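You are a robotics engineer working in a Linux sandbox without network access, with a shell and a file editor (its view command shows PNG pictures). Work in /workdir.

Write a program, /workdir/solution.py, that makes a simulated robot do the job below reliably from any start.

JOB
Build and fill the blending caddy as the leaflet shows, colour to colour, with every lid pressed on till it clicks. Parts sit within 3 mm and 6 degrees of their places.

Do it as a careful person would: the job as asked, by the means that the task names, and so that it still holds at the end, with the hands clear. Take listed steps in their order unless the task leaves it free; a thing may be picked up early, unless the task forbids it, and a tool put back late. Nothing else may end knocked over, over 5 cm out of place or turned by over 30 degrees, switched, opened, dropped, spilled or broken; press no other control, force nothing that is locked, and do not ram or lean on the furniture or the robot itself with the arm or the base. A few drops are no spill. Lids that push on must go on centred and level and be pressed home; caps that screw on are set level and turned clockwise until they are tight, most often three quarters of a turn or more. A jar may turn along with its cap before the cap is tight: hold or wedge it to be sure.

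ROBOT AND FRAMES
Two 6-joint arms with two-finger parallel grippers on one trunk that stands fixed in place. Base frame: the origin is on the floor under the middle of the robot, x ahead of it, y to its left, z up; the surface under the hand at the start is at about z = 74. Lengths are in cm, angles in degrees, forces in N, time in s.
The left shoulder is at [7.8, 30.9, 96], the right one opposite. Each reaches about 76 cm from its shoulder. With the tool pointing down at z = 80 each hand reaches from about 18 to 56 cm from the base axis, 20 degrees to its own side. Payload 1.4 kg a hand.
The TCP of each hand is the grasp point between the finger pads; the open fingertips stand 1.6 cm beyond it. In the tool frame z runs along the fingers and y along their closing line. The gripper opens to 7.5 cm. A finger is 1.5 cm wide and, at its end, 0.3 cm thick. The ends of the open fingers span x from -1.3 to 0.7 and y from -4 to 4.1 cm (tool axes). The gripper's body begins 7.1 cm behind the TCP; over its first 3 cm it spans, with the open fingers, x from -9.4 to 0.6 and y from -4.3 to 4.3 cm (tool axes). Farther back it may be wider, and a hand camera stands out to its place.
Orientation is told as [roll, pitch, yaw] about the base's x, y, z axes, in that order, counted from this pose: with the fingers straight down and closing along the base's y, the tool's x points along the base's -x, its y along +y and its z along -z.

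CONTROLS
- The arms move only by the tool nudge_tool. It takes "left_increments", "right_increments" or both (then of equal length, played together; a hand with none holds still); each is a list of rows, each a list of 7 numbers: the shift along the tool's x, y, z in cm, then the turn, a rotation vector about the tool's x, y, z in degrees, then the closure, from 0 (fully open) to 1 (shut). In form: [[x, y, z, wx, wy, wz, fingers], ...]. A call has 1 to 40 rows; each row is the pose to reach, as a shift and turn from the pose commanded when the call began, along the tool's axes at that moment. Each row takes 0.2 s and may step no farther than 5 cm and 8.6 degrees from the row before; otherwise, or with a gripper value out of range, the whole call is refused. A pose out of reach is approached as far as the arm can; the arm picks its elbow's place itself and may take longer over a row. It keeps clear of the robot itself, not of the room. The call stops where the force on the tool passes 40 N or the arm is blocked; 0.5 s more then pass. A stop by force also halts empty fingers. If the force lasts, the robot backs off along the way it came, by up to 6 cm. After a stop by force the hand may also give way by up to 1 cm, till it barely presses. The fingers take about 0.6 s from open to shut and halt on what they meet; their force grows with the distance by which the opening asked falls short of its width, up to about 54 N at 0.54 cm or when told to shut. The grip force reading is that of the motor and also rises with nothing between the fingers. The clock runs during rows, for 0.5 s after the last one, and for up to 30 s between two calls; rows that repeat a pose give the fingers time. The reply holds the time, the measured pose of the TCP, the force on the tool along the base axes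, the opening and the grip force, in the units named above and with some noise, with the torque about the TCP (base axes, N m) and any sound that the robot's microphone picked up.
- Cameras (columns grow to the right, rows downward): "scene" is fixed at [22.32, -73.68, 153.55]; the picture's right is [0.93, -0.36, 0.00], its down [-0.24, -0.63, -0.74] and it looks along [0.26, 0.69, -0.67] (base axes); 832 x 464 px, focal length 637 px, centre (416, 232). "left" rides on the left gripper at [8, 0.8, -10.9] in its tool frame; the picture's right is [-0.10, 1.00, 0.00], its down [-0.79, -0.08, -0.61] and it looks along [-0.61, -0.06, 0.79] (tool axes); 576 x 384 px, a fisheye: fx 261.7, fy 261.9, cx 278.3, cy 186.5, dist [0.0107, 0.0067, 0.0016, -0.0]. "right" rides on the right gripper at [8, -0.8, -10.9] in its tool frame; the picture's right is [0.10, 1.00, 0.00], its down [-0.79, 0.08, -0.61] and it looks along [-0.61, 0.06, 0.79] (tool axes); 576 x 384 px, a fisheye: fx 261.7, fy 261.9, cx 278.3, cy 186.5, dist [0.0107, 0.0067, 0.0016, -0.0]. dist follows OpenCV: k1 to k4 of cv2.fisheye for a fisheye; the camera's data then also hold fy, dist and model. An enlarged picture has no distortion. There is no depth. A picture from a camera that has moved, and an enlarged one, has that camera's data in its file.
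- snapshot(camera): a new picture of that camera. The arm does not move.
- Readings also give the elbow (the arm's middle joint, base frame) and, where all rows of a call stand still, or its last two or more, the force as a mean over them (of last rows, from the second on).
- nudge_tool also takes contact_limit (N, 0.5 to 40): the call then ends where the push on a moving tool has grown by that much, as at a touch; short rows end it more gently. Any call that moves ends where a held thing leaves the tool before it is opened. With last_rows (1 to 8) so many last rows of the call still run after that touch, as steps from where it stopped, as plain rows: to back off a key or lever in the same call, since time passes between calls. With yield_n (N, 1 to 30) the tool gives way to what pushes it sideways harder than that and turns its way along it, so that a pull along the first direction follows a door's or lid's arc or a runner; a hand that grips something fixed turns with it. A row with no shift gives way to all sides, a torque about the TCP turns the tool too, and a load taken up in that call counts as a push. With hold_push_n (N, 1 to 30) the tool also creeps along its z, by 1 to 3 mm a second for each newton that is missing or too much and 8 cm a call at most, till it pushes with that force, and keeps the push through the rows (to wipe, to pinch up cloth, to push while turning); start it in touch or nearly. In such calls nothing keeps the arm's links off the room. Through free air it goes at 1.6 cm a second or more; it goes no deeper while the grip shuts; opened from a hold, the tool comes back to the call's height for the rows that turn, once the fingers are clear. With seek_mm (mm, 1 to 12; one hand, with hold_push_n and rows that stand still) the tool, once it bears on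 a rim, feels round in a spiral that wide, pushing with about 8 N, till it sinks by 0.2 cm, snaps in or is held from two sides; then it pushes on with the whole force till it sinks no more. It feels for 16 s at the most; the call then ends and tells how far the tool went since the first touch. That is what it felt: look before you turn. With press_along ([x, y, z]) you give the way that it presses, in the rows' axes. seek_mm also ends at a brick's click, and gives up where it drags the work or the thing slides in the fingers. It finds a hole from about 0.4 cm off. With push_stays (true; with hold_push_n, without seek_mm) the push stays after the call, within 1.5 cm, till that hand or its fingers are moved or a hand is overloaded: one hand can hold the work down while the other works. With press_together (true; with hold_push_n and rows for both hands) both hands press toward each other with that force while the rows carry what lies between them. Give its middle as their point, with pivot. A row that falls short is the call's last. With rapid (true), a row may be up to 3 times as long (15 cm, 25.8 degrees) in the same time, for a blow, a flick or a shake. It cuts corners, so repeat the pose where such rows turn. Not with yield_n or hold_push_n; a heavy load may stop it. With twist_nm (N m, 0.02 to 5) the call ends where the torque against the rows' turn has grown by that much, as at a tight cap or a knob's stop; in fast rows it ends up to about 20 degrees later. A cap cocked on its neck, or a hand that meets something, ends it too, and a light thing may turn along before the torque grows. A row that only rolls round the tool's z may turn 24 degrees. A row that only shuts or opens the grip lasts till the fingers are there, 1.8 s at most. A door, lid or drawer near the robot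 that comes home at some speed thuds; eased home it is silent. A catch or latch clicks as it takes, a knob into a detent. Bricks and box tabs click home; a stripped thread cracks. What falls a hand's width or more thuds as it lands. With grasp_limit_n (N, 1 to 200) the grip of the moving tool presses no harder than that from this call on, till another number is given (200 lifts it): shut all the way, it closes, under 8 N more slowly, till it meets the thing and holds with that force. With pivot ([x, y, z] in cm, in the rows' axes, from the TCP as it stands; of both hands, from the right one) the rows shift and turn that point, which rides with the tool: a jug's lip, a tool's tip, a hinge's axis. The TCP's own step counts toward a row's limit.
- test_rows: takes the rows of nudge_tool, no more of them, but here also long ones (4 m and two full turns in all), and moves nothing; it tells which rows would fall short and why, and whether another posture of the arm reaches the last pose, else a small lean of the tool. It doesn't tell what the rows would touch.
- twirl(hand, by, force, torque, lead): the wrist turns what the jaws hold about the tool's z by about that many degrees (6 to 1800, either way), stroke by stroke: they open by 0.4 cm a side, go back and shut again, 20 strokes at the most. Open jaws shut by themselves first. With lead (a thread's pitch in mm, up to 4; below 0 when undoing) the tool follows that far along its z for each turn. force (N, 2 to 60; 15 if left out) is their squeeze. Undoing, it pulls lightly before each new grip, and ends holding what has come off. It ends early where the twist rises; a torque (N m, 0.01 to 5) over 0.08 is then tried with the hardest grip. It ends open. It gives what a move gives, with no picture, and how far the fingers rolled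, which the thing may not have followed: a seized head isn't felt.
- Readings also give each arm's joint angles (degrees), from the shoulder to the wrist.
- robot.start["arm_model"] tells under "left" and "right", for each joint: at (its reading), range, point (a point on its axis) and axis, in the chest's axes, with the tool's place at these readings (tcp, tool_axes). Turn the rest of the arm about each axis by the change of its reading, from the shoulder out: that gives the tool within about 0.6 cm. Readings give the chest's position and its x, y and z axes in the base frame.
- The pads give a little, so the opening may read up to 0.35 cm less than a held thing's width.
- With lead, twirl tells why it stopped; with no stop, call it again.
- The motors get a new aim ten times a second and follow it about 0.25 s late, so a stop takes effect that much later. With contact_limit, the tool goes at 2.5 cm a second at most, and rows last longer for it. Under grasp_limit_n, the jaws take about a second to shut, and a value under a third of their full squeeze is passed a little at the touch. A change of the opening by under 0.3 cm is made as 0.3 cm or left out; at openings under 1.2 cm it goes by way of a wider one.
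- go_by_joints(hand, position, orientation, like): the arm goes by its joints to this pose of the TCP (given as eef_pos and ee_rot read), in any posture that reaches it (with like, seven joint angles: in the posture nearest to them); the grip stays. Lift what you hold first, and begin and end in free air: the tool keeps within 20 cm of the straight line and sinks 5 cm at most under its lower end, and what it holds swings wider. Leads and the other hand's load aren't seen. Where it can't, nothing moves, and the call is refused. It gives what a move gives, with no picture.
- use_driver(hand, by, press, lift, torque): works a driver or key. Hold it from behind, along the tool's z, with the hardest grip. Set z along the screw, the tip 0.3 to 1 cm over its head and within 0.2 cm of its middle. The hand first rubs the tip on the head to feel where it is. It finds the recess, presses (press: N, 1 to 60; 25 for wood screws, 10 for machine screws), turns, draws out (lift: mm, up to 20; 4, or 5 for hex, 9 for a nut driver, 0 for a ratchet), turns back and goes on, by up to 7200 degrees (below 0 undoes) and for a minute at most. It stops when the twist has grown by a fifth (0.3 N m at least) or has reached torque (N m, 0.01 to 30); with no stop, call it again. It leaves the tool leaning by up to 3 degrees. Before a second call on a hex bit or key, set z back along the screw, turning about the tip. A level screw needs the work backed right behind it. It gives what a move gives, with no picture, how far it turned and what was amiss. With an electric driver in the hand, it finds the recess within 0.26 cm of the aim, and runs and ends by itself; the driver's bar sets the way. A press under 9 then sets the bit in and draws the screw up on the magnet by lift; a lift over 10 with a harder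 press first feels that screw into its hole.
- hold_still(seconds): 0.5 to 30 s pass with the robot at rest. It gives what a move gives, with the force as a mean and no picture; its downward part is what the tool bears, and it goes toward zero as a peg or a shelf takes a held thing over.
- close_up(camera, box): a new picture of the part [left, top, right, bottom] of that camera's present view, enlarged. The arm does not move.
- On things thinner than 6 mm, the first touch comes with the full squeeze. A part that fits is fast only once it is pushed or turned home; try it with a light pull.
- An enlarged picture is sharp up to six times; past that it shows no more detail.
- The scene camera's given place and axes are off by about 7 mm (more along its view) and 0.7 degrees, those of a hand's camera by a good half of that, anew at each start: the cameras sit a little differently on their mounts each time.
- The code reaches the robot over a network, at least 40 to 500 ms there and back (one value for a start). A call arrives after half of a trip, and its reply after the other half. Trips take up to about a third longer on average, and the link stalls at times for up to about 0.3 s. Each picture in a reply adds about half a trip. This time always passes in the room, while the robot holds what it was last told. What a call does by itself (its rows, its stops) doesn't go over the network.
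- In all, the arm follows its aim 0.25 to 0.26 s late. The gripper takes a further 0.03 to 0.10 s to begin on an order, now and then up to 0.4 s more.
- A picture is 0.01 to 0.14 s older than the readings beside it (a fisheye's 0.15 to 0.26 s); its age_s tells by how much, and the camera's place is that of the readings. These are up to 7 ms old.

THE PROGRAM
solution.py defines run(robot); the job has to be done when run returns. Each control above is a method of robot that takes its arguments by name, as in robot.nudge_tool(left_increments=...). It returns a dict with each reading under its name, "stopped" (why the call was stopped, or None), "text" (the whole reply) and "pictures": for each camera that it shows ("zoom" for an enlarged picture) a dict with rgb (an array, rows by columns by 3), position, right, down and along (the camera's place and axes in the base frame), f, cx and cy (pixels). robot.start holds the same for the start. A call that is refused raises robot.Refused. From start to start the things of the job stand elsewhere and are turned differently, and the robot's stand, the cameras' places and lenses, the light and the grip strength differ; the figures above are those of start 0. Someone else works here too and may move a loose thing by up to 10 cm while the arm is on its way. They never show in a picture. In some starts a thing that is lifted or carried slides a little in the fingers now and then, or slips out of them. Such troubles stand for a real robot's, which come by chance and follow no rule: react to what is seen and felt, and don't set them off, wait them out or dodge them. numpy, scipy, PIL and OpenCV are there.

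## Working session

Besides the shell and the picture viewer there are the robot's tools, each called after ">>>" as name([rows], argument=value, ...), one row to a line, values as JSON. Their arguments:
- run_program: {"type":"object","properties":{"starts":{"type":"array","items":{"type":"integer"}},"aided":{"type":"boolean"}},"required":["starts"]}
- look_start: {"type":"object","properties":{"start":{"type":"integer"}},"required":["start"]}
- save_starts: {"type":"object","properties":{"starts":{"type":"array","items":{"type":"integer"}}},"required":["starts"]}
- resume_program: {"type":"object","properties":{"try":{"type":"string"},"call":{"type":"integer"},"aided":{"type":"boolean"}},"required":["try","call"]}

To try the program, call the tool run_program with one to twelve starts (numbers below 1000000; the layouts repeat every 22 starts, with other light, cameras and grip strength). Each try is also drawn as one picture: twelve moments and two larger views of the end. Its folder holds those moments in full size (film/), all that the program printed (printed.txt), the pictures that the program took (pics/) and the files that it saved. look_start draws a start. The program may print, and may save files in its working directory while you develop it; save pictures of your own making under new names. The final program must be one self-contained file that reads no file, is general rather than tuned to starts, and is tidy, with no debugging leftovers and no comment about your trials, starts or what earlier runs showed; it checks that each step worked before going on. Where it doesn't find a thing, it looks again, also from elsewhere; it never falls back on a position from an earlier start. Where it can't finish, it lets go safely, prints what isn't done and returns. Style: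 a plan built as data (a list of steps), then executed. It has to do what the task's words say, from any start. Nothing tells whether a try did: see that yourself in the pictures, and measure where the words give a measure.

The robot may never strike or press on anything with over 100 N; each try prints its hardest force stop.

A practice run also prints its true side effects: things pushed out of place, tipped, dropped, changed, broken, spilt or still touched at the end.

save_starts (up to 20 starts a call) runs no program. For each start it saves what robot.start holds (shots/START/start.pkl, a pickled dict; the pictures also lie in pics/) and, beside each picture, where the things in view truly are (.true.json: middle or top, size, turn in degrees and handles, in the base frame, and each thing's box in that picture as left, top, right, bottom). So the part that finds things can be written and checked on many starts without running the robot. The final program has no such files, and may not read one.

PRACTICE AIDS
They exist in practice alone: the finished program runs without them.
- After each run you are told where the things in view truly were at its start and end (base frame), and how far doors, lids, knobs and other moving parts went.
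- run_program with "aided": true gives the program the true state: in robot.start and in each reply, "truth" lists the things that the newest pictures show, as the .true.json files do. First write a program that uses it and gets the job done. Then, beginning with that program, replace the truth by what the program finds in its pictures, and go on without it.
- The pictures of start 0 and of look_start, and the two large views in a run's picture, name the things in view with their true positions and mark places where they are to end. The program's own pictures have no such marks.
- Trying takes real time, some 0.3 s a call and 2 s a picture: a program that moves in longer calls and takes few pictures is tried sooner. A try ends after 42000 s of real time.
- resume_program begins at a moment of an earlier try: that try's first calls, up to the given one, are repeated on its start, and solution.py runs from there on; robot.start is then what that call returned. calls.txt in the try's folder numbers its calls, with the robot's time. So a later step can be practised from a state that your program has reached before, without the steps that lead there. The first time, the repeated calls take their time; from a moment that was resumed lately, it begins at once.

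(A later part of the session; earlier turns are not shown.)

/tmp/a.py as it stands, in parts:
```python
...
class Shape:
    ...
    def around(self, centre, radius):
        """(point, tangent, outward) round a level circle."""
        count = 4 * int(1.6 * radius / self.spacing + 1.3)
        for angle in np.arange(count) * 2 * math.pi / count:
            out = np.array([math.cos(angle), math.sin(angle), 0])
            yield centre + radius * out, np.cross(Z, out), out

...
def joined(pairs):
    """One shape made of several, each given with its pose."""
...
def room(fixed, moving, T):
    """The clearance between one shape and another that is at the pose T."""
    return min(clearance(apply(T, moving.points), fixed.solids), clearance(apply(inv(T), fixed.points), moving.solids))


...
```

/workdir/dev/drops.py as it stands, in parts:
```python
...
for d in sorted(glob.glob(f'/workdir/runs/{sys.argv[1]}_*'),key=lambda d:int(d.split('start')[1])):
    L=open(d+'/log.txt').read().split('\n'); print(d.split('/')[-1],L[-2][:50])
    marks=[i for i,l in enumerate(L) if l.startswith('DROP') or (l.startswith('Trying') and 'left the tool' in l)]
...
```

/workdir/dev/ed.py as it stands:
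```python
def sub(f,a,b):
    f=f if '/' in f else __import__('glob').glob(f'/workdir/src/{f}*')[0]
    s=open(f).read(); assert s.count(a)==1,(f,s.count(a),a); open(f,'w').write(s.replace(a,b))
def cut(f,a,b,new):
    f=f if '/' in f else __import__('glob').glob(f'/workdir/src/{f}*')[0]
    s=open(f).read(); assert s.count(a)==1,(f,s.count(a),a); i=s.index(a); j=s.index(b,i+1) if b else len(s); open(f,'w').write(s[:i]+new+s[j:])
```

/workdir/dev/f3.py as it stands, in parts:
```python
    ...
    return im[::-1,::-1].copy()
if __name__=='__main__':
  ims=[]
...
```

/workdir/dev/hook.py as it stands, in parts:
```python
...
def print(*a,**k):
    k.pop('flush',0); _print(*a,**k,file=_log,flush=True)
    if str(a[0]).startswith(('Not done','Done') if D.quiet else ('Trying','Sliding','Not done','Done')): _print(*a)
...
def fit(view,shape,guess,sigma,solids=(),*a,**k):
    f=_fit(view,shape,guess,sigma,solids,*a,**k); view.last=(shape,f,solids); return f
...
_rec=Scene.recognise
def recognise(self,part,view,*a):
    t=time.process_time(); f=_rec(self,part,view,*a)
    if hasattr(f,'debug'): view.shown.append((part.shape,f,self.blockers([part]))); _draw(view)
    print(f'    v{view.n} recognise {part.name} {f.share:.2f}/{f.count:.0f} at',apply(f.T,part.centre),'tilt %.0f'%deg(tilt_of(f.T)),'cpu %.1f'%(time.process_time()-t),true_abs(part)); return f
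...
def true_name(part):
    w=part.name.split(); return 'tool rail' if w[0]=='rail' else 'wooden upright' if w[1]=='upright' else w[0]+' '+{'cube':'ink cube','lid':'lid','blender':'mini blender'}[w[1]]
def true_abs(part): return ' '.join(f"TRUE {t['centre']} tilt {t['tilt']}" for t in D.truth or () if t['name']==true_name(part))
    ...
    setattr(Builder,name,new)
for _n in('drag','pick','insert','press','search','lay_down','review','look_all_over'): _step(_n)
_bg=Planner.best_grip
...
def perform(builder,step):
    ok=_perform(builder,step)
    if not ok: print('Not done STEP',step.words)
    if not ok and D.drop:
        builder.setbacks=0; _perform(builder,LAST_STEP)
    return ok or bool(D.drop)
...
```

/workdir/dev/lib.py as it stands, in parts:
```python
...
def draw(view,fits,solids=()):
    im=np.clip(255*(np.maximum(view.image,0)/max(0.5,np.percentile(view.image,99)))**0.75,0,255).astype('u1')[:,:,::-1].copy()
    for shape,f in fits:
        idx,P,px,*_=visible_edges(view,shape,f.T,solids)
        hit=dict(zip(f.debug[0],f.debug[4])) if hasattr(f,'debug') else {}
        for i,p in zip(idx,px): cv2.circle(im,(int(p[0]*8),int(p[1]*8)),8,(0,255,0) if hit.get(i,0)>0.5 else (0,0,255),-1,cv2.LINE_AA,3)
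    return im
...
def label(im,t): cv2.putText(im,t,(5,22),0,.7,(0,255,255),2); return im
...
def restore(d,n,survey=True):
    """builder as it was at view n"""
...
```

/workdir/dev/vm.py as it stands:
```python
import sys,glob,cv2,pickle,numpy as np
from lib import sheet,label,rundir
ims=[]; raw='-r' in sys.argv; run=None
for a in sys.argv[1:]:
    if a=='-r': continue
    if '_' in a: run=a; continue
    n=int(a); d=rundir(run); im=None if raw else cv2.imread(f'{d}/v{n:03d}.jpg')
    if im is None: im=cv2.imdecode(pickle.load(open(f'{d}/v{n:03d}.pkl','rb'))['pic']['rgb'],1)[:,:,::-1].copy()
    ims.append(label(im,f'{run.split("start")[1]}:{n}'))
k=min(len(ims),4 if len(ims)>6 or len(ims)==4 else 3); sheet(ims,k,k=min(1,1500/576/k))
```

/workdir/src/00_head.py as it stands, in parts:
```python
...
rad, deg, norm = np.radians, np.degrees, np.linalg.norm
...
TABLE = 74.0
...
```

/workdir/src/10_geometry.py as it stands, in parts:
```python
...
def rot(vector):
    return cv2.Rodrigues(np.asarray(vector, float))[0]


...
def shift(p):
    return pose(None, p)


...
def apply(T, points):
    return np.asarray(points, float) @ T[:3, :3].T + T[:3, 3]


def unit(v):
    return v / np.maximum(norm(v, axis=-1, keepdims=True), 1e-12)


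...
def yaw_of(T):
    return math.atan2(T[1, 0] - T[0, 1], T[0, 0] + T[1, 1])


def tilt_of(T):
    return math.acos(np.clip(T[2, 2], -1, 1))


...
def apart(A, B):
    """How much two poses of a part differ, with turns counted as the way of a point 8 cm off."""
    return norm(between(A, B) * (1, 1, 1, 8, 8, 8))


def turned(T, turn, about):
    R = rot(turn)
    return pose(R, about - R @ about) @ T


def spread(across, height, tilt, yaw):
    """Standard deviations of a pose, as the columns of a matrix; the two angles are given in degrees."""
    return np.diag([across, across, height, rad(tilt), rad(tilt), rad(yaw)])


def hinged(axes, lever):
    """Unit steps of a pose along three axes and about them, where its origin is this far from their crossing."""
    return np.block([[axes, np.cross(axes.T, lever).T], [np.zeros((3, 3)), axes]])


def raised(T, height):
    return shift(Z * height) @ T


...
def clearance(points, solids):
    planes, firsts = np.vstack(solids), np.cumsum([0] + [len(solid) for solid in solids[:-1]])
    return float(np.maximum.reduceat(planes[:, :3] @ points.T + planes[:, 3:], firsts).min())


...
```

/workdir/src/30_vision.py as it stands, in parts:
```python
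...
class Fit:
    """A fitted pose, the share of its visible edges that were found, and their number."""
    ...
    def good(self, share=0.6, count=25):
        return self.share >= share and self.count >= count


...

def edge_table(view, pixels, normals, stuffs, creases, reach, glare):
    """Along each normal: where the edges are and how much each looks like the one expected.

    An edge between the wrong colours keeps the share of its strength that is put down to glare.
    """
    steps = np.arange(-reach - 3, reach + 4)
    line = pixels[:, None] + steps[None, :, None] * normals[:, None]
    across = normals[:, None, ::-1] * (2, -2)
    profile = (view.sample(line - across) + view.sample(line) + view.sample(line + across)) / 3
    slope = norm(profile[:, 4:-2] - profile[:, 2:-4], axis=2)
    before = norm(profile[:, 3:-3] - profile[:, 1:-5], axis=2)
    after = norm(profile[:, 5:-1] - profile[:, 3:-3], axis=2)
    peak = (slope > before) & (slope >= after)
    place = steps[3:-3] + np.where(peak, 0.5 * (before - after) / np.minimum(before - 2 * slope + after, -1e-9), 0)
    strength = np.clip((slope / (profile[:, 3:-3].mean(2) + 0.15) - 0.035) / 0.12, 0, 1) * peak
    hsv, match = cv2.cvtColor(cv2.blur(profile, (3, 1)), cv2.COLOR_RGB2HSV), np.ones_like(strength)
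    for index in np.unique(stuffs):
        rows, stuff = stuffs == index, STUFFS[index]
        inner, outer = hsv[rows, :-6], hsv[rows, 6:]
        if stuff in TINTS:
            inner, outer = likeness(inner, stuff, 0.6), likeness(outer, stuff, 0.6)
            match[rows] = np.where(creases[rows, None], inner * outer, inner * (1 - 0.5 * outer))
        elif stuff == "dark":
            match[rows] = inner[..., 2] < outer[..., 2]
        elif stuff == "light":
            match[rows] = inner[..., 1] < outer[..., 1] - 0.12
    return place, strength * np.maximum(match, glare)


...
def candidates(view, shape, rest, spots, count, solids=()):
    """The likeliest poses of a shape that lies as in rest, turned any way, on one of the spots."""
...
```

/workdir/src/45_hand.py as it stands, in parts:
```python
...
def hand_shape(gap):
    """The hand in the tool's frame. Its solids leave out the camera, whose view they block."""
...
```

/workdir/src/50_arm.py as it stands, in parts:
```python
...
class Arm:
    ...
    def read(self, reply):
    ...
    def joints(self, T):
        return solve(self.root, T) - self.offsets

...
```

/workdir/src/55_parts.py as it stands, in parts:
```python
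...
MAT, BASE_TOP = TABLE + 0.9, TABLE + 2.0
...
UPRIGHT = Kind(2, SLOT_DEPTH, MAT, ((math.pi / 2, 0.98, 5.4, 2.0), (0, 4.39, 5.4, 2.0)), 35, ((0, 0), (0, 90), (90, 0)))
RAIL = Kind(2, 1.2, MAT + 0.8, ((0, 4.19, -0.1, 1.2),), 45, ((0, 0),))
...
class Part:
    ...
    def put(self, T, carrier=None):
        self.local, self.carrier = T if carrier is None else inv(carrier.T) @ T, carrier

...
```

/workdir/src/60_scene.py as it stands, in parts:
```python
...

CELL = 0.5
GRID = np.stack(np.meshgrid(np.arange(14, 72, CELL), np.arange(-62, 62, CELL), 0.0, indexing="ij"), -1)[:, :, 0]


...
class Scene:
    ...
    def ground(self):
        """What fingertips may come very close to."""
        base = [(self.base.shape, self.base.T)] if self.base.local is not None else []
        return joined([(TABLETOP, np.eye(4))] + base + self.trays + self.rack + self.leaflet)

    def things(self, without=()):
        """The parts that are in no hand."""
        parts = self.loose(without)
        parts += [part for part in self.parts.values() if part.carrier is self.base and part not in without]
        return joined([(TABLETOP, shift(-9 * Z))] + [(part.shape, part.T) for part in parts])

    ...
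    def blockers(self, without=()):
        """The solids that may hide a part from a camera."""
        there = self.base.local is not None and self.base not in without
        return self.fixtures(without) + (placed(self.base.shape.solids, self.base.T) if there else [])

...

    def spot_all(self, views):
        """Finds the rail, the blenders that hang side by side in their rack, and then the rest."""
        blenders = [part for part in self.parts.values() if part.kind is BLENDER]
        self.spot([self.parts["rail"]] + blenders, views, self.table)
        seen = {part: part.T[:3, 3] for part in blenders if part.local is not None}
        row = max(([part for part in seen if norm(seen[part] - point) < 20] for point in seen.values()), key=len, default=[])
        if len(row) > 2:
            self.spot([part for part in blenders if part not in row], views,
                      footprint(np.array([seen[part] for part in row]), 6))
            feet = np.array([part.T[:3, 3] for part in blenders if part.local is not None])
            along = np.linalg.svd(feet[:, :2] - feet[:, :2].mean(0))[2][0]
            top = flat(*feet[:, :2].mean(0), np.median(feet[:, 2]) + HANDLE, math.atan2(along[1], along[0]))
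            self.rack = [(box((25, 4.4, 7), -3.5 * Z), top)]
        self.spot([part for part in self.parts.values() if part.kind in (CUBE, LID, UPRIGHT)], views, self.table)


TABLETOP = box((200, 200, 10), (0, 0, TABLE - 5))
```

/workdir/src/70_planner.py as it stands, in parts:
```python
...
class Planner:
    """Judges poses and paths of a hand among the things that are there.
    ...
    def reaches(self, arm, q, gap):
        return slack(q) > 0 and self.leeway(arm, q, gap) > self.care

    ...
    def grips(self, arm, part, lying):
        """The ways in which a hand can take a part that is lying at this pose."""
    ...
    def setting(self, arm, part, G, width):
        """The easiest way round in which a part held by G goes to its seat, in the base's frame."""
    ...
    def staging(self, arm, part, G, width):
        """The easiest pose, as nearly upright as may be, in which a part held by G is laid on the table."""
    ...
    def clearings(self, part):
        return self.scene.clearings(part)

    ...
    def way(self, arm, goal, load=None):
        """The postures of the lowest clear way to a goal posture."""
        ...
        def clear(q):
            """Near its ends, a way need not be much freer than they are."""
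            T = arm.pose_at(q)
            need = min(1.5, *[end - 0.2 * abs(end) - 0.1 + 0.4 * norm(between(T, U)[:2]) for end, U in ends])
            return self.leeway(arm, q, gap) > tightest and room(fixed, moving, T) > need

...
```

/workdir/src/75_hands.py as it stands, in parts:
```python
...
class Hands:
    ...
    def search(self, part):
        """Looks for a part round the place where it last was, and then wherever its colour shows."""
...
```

View /workdir/dev/t.png

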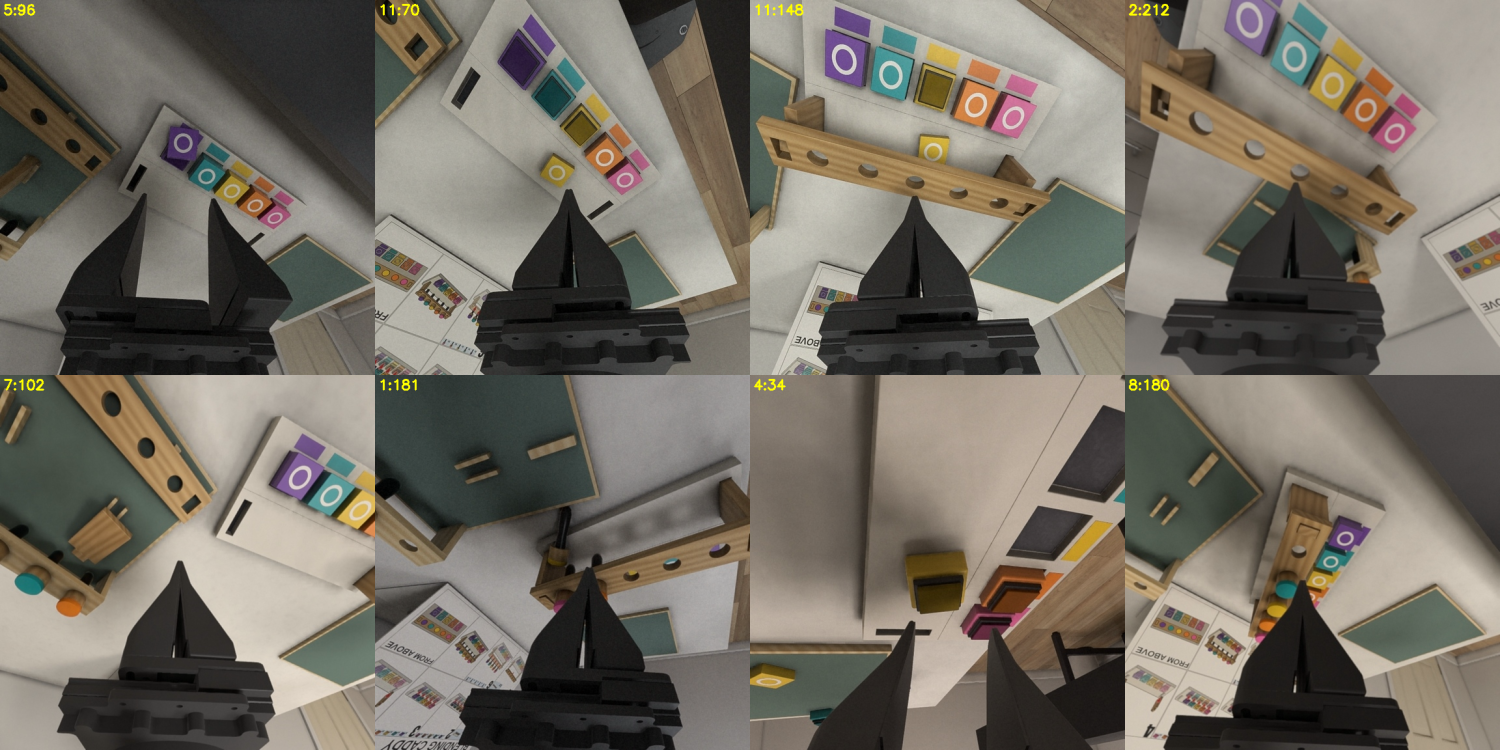

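```bash
cd /workdir/dev; cat > edit2.py <<'E'
from ed import *
sub('30','''def edge_table(''','''def evidence(found):
    """By how much the edges that a fit has found outweigh those that it has missed."""
    return found.count * max(0, 2 - 1 / (found.share + 1e-9))


def edge_table(''')
cut('60','    def recognise(','    def spot_all(','''    def sightings(self, part, view, spots, count):
        """Rough poses in which a part may have come to rest on these spots, by the colours in a view."""
        solids, below = self.blockers([part]), self.below(part)
        rests = [shift(Z * height) for height in (part.kind.foot, BASE_TOP + part.seat[2, 3])]
        rests += [raised(T, level) for T in part.rests() for level in LEVELS]
        found = []
        for rest in rests:
            for T in candidates(view, part.shape, rest, spots, count, solids):
                new = all(apart(T, other) > 1 for other in found)
                if new and room(below, part.shape, T) < 1.3 and not self.buried(part, T):
                    found.append(T)
        return found

    def below(self, part):
        return joined([(self.ground(), np.eye(4)), (self.things([part]), np.eye(4))])

    def buried(self, part, T):
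        """Whether a part at T would have its middle inside something else."""
        return clearance(apply(T, part.centre)[None], [*TABLETOP.solids, *self.blockers([part])]) < -0.15

    def recognise(self, part, view, around, radius):
        """The best fit in a near view of a part that may lie in any way within a radius of a point."""
        solids, below = self.blockers([part]), self.below(part)
        spots = GRID[self.table & (norm(GRID[..., :2] - around[:2], axis=2) < radius)]

        def tried(T, turn):
            middle = apply(T, part.centre)
            sigma = hinged(np.eye(3), T[:3, 3] - middle) @ spread(0.3, 1, 6, 4 if part.kind is RAIL else 9)
            sigma[:3, 2] = 1.2 * unit(middle - view.eye)
            found = fit(view, part.shape, turned(T, turn, middle), sigma, solids)
            afloat = max(room(below, part.shape, found.T), TABLE - apply(found.T, part.shape.points)[:, 2].min())
            found.share *= np.clip(1.8 - afloat, 0, 1) * (not self.buried(part, found.T))
            return found

        fits = [Fit(np.eye(4))]
        for T in self.sightings(part, view, spots, 3):
            yaws = range(0, 360, 180 if part.kind is UPRIGHT else 30) if 1 < tilt_of(T) < 2 else (0, 30, 60)
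            fits += [tried(T, Z * rad(yaw)) for yaw in yaws[:1 if part.kind is RAIL else None]]
        for _ in range(2):
            leads = sorted(fits, key=lambda found: found.count * found.share)[-3:]
            if not max(fits, key=evidence).good(0.9, 100):
                leans = [rot(Z * k * math.pi / 4) @ X * rad(8 if part.kind is RAIL else 20) for k in range(8)]
                fits += [tried(lead.T, lean) for lead in leads for lean in leans if lead.good(0.3, 10)]
        return max(fits, key=evidence)

    def hints(self, part, views):
        """A few points at which wide views show something like a part that is lying in any way."""
        solids, points = self.blockers([part]), []
        fits = [fit(view, part.shape, T, spread(0.5, 0.6, 5, 10), solids)
                for view in views for T in self.sightings(part, view, GRID[self.table], 2)]
        for found in sorted(fits, key=lambda found: found.count * found.share, reverse=True):
            point = apply(found.T, part.centre)
            if all(norm(point - other) > 5 for other in points):
                points.append(point)
        return points[:3]

''')
sub('60','''CELL = 0.5
''','''CELL = 0.5
LEVELS = (TABLE + 0.5, BASE_TOP, BASE_TOP + 1.7, BASE_TOP + 7.3)  # the tops on which a fallen part may lie
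''')
E
python edit2.py; cat > r1.py <<'E'
from lib import *
import re,multiprocessing as mp
cv2.setNumThreads(1)
def tn(name):
    w=name.split(); return 'tool rail' if w[0]=='rail' else 'wooden upright' if w[1]=='upright' else w[0]+' '+{'cube':'ink cube','lid':'lid','blender':'mini blender'}[w[1]]
def cases(run):
    out=[]
    for d in sorted(glob.glob(f'/workdir/runs/{run}_*')):
        L=open(d+'/log.txt').read().split('\n'); k=0; name=None
        for l in L:
            if l.startswith('Not done STEP') and ('rail' in l or 'upright' in l): break
            m=re.match(r'DROP (.*) from \[(.*)\]',l)
            if m: name,at,k=m[1],np.array(m[2].split(),float),0
            m=re.match(r' +v(\d+) recognise (.*) (\d\.\d+)/(\d+) at',l)
            if m and m[2]==name and k<3: k+=1; out.append((d.split('/')[-1],int(m[1]),name,at,k))
            if l.startswith(('lay_down','insert')): name=None
    return out
_B={}
def setup(d,n):
    B,v=restore(d,n,d not in _B)
    if d in _B: S=_B[d]; B.scene.trays,B.scene.leaflet,B.scene.bare,B.scene.mats,B.scene.table=S.trays,S.leaflet,S.bare,S.mats,S.table
    else: _B[d]=B.scene
    return B,v
def work(c):
    d,n,name,at,k=c; B,v=setup(d,n); p=B.scene.parts[name]; p.put(None); t=time.process_time()
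    f=B.scene.recognise(p,v,at,14); t=time.process_time()-t
    mid=apply(f.T,(p.shape.points.min(0)+p.shape.points.max(0))/2)
    tr=[x for x in v.rec['truth'] or () if x['name']==tn(name)]; s='?'; 
    if tr:
        x=min(tr,key=lambda x:norm(x['centre']-mid)); e=norm(x['centre']-mid); dt=deg(tilt_of(f.T))-x['tilt']
        if name=='rail': dt=(dt+90)%180-90
        s=('ok' if e<3 and abs(dt)<14 else 'away' if norm((x['centre']-at)[:2])>14 or x['centre'][2]<70 else 'WRONG')+f" e{e:.1f} T{x['tilt']}"
    im=label(draw(v,[(p.shape,f)] if f.count else [],B.scene.blockers([p])),f'{d[9:]}:{n} {f.share:.2f}/{f.count:.0f}')
    return d[9:],n,name,f.share,f.count,evidence(f),deg(tilt_of(f.T)),s,t,im,k
if __name__=='__main__':
    C=cases(sys.argv[1]); C=[c for c in C if len(sys.argv)<3 or re.search(sys.argv[2],c[2])]
    with mp.Pool(8) as P: R=P.map(work,C,chunksize=6)
    pickle.dump(R,open('r1.pkl','wb')); line=''
    for r in R:
        if r[10]==1: print(line); line=f'{r[0]}:{r[1]} {r[2]}:'
        line+=f' | {r[3]:.2f}/{r[4]:.0f} E{r[5]:.0f} t{r[6]:.0f} {r[7]}'
    print(line); print('cpu',np.percentile([r[8] for r in R],[50,90,100]))
E
nproc; time python r1.py 023
```

```text
2

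0:47 purple cube: | 0.97/97 E94 t180 ok e0.8 T180 | 0.70/99 E56 t179 ok e0.7 T180
0:121 second upright: | 0.94/149 E139 t90 ok e0.4 T90
0:137 pink blender: | 0.00/0 E0 t0 away e108.2 T82 | 0.00/0 E0 t0 away e108.2 T82 | 0.00/0 E0 t0 away e108.2 T82
1:23 orange cube: | 0.85/197 E163 t4 ok e1.3 T0 | 0.90/193 E171 t7 ok e1.2 T0 | 0.85/137 E113 t18 WRONG e1.6 T0
1:50 teal cube: | 0.79/153 E112 t21 ok e1.5 T16 | 0.97/166 E161 t14 ok e1.2 T16 | 0.91/194 E176 t20 ok e1.2 T16
1:91 orange lid: | 1.00/190 E190 t1 ok e1.0 T0
1:102 yellow lid: | 1.00/190 E190 t1 ?
1:129 first upright: | 0.82/154 E119 t94 ok e1.0 T90 | 0.87/146 E124 t95 ok e1.3 T90 | 0.91/159 E143 t87 ok e1.4 T90
1:170 orange blender: | 0.83/58 E46 t2 ok e1.1 T0 | 0.97/66 E64 t0 ok e1.2 T0
1:180 yellow blender: | 0.00/0 E0 t0 WRONG e86.2 T61 | 0.88/133 E115 t51 ok e0.8 T61 | 0.00/0 E0 t0 WRONG e86.2 T61
10:40 teal cube: | 0.90/159 E142 t21 ok e1.2 T16 | 0.78/131 E94 t127 WRONG e0.7 T16 | 0.85/212 E175 t3 ok e1.6 T16
10:182 second upright: | 0.94/150 E141 t1 ok e0.9 T0
11:17 pink cube: | 0.95/95 E90 t178 ?
11:70 yellow lid: | 0.90/171 E152 t1 ? | 1.00/168 E168 t2 ? | 1.00/190 E190 t1 ?
11:148 rail: | 0.97/420 E408 t21 ok e0.6 T20 | 0.97/390 E380 t21 ok e0.6 T20 | 0.96/330 E315 t20 ok e0.7 T20
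2:25 orange cube: | 0.90/200 E177 t12 ok e1.6 T15
2:46 teal cube: | 0.88/152 E131 t123 ok e1.4 T123 | 0.92/123 E112 t106 WRONG e1.3 T123 | 0.82/173 E136 t118 ok e1.3 T123
2:111 first upright: | 0.90/148 E131 t88 ok e1.4 T90 | 0.99/181 E179 t89 ok e1.0 T90 | 0.97/112 E109 t88 ok e1.3 T90
2:212 rail: | 0.59/252 E73 t1 ok e1.8 T0 | 0.88/360 E312 t0 ok e1.0 T0 | 0.93/213 E197 t1 ok e1.0 T0
3:25 orange cube: | 0.78/174 E125 t9 ok e2.8 T12 | 0.82/177 E138 t9 WRONG e3.1 T12 | 0.81/174 E134 t13 ok e2.6 T12
3:67 teal cube: | 0.77/200 E141 t5 WRONG e3.2 T0 | 0.73/131 E83 t2 ok e2.6 T0 | 0.83/188 E149 t14 ok e2.7 T0
3:82 purple cube: | 0.87/218 E186 t8 WRONG e4.4 T0
3:141 first upright: | 0.88/160 E139 t96 ok e2.7 T99 | 0.96/167 E161 t99 ok e2.9 T99
4:32 yellow cube: | 0.91/219 E197 t4 ok e0.6 T0 | 0.91/178 E161 t3 ok e0.6 T0 | 0.92/173 E159 t5 ok e0.9 T0
4:90 purple cube: | 0.75/188 E126 t1 ok e0.7 T0 | 0.68/158 E83 t14 WRONG e0.3 T0 | 0.96/128 E122 t179 WRONG e0.4 T0
4:102 pink lid: | 1.00/190 E190 t4 ok e0.4 T0
4:113 orange lid: | 0.98/187 E184 t15 WRONG e1.2 T0 | 0.97/185 E180 t0 ok e0.6 T0
4:176 purple lid: | 1.00/190 E190 t1 ?
4:187 first upright: | 0.76/129 E88 t71 ok e0.7 T73 | 0.61/113 E40 t111 WRONG e1.6 T73 | 0.79/137 E100 t108 WRONG e1.8 T73
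4:265 rail: | 0.95/343 E325 t1 ok e0.9 T0 | 0.93/386 E358 t0 ok e0.6 T0 | 0.96/268 E256 t1 ok e0.7 T0
5:45 purple cube: | 0.88/188 E161 t9 ok e1.5 T0
5:85 teal lid: | 0.98/174 E171 t1 ?
5:96 purple lid: | 0.98/186 E181 t29 ? | 0.98/187 E184 t28 ? | 0.88/49 E42 t92 ?
5:263 second upright: | 0.85/157 E130 t92 ok e1.3 T90
5:308 purple blender: | 0.82/133 E104 t77 ok e1.1 T82 | 0.91/150 E135 t82 ok e1.2 T82
7:44 purple cube: | 0.85/62 E51 t114 WRONG e1.3 T0 | 0.92/198 E181 t1 ok e1.0 T0
7:102 second upright: | 0.99/111 E109 t94 ok e0.8 T99 | 0.92/115 E105 t99 ok e0.7 T99 | 0.98/112 E109 t98 ok e1.1 T99
8:40 teal cube: | 0.85/201 E166 t6 ok e0.9 T0 | 0.76/74 E51 t165 WRONG e1.1 T0 | 0.89/148 E129 t7 ok e0.8 T0
8:59 purple cube: | 0.80/198 E149 t7 ok e1.2 T0 | 0.86/214 E178 t10 ok e0.9 T0 | 0.84/154 E125 t2 ok e0.7 T0
8:76 pink lid: | 0.96/183 E176 t6 ok e0.9 T0
8:131 rail: | 0.99/337 E335 t4 ok e0.7 T175
8:152 orange blender: | 0.78/128 E91 t81 ok e1.0 T82 | 0.94/165 E154 t74 ok e1.0 T82
8:178 purple blender: | 0.67/30 E15 t73 away e74.8 T82 | 0.00/0 E0 t0 away e31.4 T82 | 0.00/0 E0 t0 away e31.4 T82
cpu [ 8.076 11.767 17.274]
real	6m38.146s
user	13m6.624s
sys	0m1.821s
```

```bash
cd /workdir/dev; cat > g1.py <<'E'
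from lib import *
import collections
for d,n,name in (('023_start7',103,'second upright'),('023_start1',181,'yellow blender')):
    B,v=restore(d,n); p=B.scene.parts[name]; p.put(None); f=B.scene.recognise(p,v,v.eye+v.T[:3,2]*20,25); p.put(f.T); print(name,f.share,p.middle,deg(tilt_of(p.T)),p.T[:3,2],[ (T[:3,3],deg(yaw_of(T))) for s,T in B.scene.rack])
    P=Planner(B.scene,[p]); why=collections.Counter(); old=Planner.strain
    def strain(self,arm,T,gap,lift):
        r=old(self,arm,T,gap,lift); gap=round(gap,1); h=hand_shape(gap)
        why[(arm.side,'ok' if r<1e9 else 'reach' if not all(self.reaches(arm,arm.joints(U),gap) for U in(T,raised(T,lift))) else 'things' if room(self.things,h,T)<0 else 'rack' if room(joined(self.scene.rack),h,T)<-.1 else 'ground')]+=1; return r
    Planner.strain=strain
    for h in(0,.4,.8):
        why.clear(); G=[g for a in B.arms for g in P.grips(a,p,raised(p.T,h))]; print(h,len(G),dict(why))
    Planner.strain=old
    for g in sorted(G,key=cost_of)[:3]: print(g.cost,P.setting(g.arm,p,g.G,g.width).cost,P.staging(g.arm,p,g.G,g.width).cost,len(P.clearings(p)))
E
python g1.py; python vm.py 023_start7 102 103 104 023_start1 181 184 185
```

```text
second upright 0.9196269102453997 [ 49.33  -21.57   75.889] 99.17706485493088 [ 0.933 -0.321 -0.159] [(array([ 52.653, -29.554,  81.751]), np.float64(76.44826948245488))]
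0 0 {('left', 'things'): 9, ('right', 'things'): 123, ('right', 'rack'): 3}
0.4 0 {('left', 'things'): 9, ('right', 'things'): 123, ('right', 'rack'): 3}
0.8 0 {('left', 'things'): 9, ('right', 'things'): 114, ('right', 'rack'): 12}
yellow blender 0.881239595348077 [47.38   4.586 78.114] 51.32387697121776 [0.516 0.586 0.625] [(array([ 56.888, -15.451,  81.564]), np.float64(78.644222408046))]
0 0 {('left', 'things'): 567, ('left', 'reach'): 255, ('right', 'things'): 288, ('right', 'reach'): 36}
0.4 0 {('left', 'things'): 567, ('left', 'reach'): 246, ('right', 'things'): 288, ('right', 'reach'): 36}
0.8 0 {('left', 'things'): 567, ('left', 'reach'): 237, ('right', 'things'): 288, ('right', 'reach'): 36}
```

View /workdir/dev/t.png

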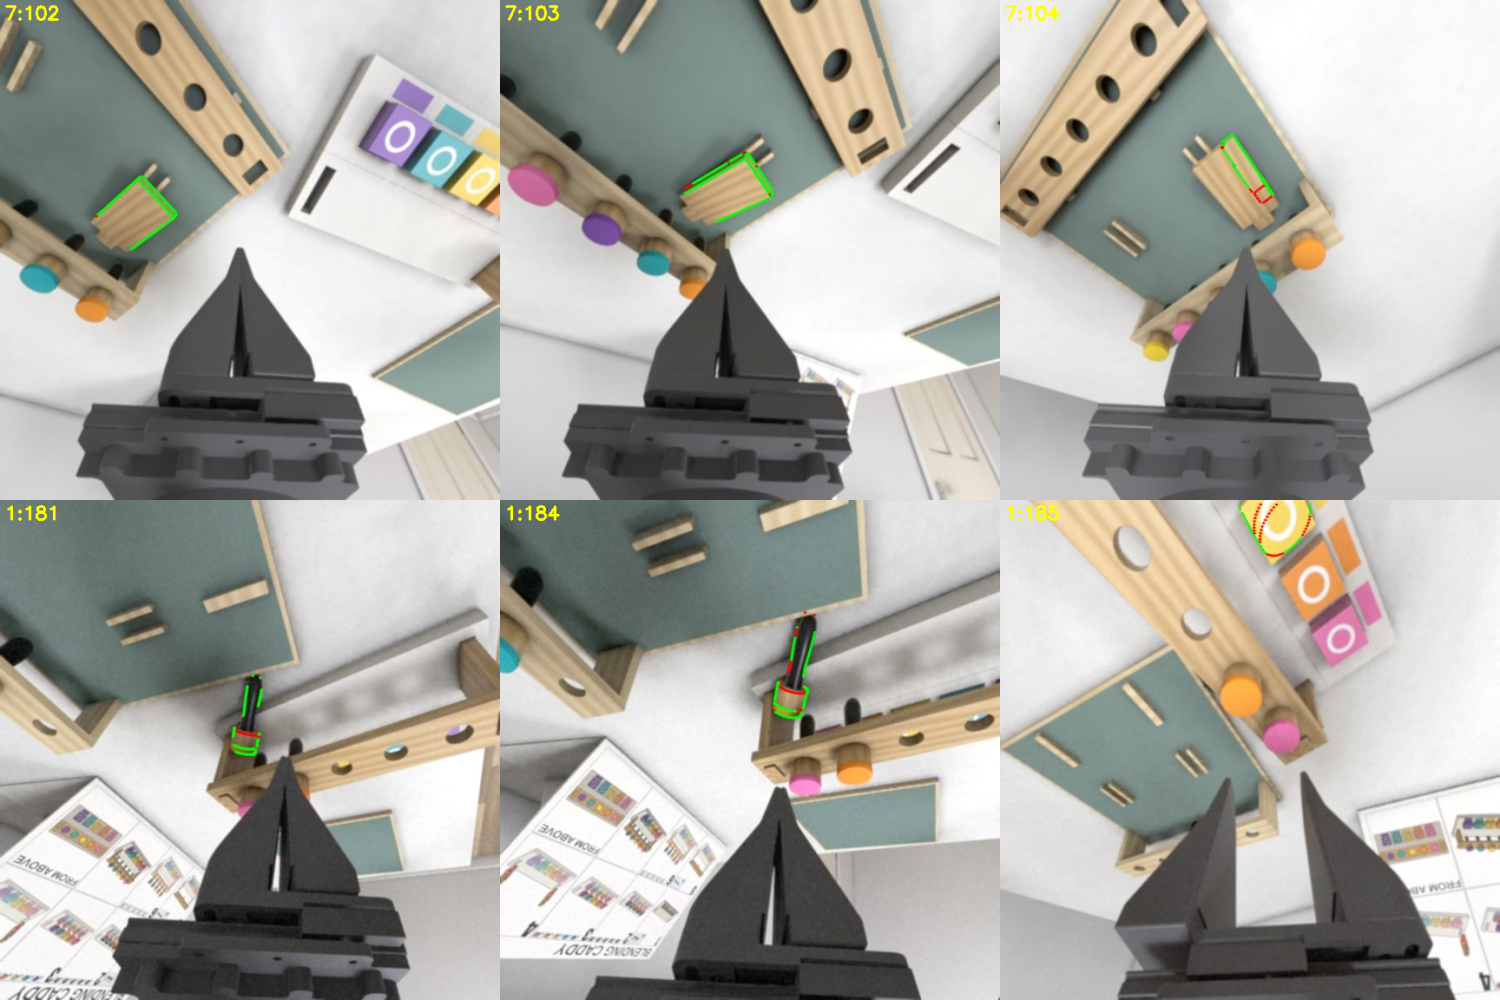

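```bash
cd /workdir; cat runs/023_*/log.txt | grep "^Trying" | sed 's/Trying to [a-z ]*: //; s/\(pink\|orange\|yellow\|teal\|purple\|first\|second\) //; s/row [0-9]*//; s/(.* hand)//' | cut -c1-70 | sort | uniq -c | sort -rn; for s in 4 7; do grep -n -B6 "Trying to take the hands" runs/023_start$s/log.txt | head -12 | cut -c1-150; done; grep -n -B3 "passed\|force on" runs/023_start[14]/log.txt | grep -v Trying | cut -c1-190 | head -40
```

```text
     64 there is no room to lay the blender down.
     53 TEST DROP.
     48 the blender is not to be found.
     43 the blender is not where it was.
     38 the base is not where it was.
     28 the blender is not seen in its place.
     25 there is no way to take the blender to its place.
     22 the rail is not to be found.
     20 there is no way to take the cube to its place.
     20 the lid is not where it was.
     14 there is no way to take the upright to its place.
     14 there is no way to take the lid to its place.
     12 the cube is not where it was.
     10 the rail is not where it was.
      9 there is no way to take the rail to its place.
      6 the upright is not where it was.
      5 the lid is not to be found.
      4 the blender has shifted in the hand.
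      3 there is no clear way for the arm.
      3 the cube cannot be set in as it is held.
      2 the upright is not to be found.
      2 the upright is not seen in its place.
      2 the cube is not seen in the hand.
      2 stopped in  : the held thing left the tool; the commanded pose is now 
      2 stopped in  : the force on the tool passed its limit at 43 N (the read
      2 a pose is out of reach.
      1 the upright has shifted in the hand.
      1 the rail is not seen in its place.
      1 the lid is not seen in its place.
      1 the lid has shifted in the hand.
      1 the fingers stopped at 1.0 cm instead of 3.3.
      1 the cube has shifted in the hand.
      1 the blender sits awry.
      1 the blender is not seen in the hand.
      1 stopped in  : the force on the tool passed its limit at 45 N (the read
      1 stopped in  : the force on the tool passed its limit at 44 N (the read
      1 stopped in  : the force on the tool passed its limit at 41 N (the read
      1 stopped in  : the force on the tool changed by as much as was asked; t
      1 stopped in  : the arm was blocked (hand on something outside); the com
681-lay_down pink blender t=4080 real=4302 cpu=572
682-Trying to hang the pink blender in the rail: there is no room to lay the pink blender down.
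683-lay_down pink blender t=4085 real=4308 cpu=572
684-Trying to hang the pink blender in the rail: there is no room to lay the pink blender down.
685-Not done STEP hang the pink blender in the rail
686-lay_down pink blender t=4089 real=4312 cpu=572
687:Trying to take the hands clear: there is no room to lay the pink blender down.
688-lay_down pink blender t=4092 real=4316 cpu=572
689:Trying to take the hands clear: there is no room to lay the pink blender down.
690-lay_down pink blender t=4098 real=4322 cpu=572
691:Trying to take the hands clear: there is no room to lay the pink blender down.
692-lay_down pink blender t=4101 real=4326 cpu=572
660-   line [7.4 -5.8 69.0|0.2 -0.4 -1.4]  TRUE [ 4.38 -4.81 69.2 ] yaw 0 tilt 2
661-    v422 held 0.73/111 [0.1 -0.3 -0.2|0.1 0.3 -0.1]
662-    v422 caddy 0.50/53 [0.0 0.0 0.0|0.0 0.0 0.0]
663-Trying to hang the orange blender in the rail: the base is not where it was.
664-Not done STEP hang the orange blender in the rail
665-lay_down orange blender t=3292 real=3566 cpu=288
666:Trying to take the hands clear: there is no room to lay the orange blender down.
667-lay_down orange blender t=3294 real=3570 cpu=288
668:Trying to take the hands clear: there is no room to lay the orange blender down.
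669-lay_down orange blender t=3297 real=3573 cpu=288
670:Trying to take the hands clear: there is no room to lay the orange blender down.
671-lay_down orange blender t=3300 real=3576 cpu=288
runs/023_start1/log.txt-581-pick yellow blender t=2964 real=3329 cpu=397
runs/023_start1/log.txt-582-   grip REGRIP set inf cpu 4.3 left pitch -106 width 2.6 open 4.0 cost 6.6 at [42.93 -0.35 74.39] tilt 61
runs/023_start1/log.txt-583-    v307 loose 0.74/111 [-2.3 -0.1 0.1|0.6 -0.6 -1.8]
runs/023_start1/log.txt:584:   !play stopped in row 3 (left hand): the force on the tool passed its limit at 43 N (the readings are from after the stop); the commanded pose is now the measur
--
runs/023_start1/log.txt-602-    v313 loose 0.89/146 [1.2 -3.0 -0.4|-0.2 0.2 1.0]
runs/023_start1/log.txt-603-   grip REGRIP set inf cpu 4.5 left pitch -104 width 2.6 open 4.0 cost 7.0 at [42.69 -0.33 74.51] tilt 59
runs/023_start1/log.txt-604-    v314 loose 0.87/139 [0.3 -0.4 -0.5|-0.1 0.0 0.0]
runs/023_start1/log.txt:605:   !play stopped in row 3 (left hand): the force on the tool passed its limit at 41 N (the readings are from after the stop); the commanded pose is now the measur
runs/023_start1/log.txt-607-pick yellow blender t=3093 real=3677 cpu=436
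runs/023_start1/log.txt-608-   grip REGRIP set inf cpu 5.1 left pitch -104 width 2.6 open 4.0 cost 6.9 at [42.72 -0.37 74.46] tilt 60
runs/023_start1/log.txt-609-    v315 loose 0.85/114 [-0.2 0.6 -1.2|-0.1 -0.0 -0.1]
runs/023_start1/log.txt:610:   !play stopped in row 3 (left hand): the force on the tool passed its limit at 44 N (the readings are from after the stop); the commanded pose is now the measur
--
runs/023_start4/log.txt-377-    v164 held 0.99/87 [0.3 0.4 -0.4|-0.1 -0.1 0.4]
runs/023_start4/log.txt-378-    v164 caddy 0.62/77 [0.1 2.0 0.8|-0.1 -0.2 -0.0]
runs/023_start4/log.txt-379-   line [1.5 0.1 14.1|0.1 0.1 -0.1] 
runs/023_start4/log.txt:380:   !play stopped in row 3 (right hand): the force on the tool passed its limit at 43 N (the readings are from after the stop); the commanded pose is now the measu
--
runs/023_start4/log.txt-630-    v355 recognise rail 0.52/153 at [46.35  6.7  75.91] tilt 20 cpu 0.9 TRUE [35.5, -3.2, 84.0] tilt 0
runs/023_start4/log.txt-631-pick rail t=3891 real=4088 cpu=559
runs/023_start4/log.txt-632-   grip set 8.6 cpu 3.2 right pitch 19 width 4.19 open 5.6 cost 4.1 at [37.88  3.59 75.23] tilt 6
runs/023_start4/log.txt:633:   !play stopped in row 17 (right hand): the force on the tool passed its limit at 45 N (the readings are from after the stop); the commanded pose is now the meas
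```

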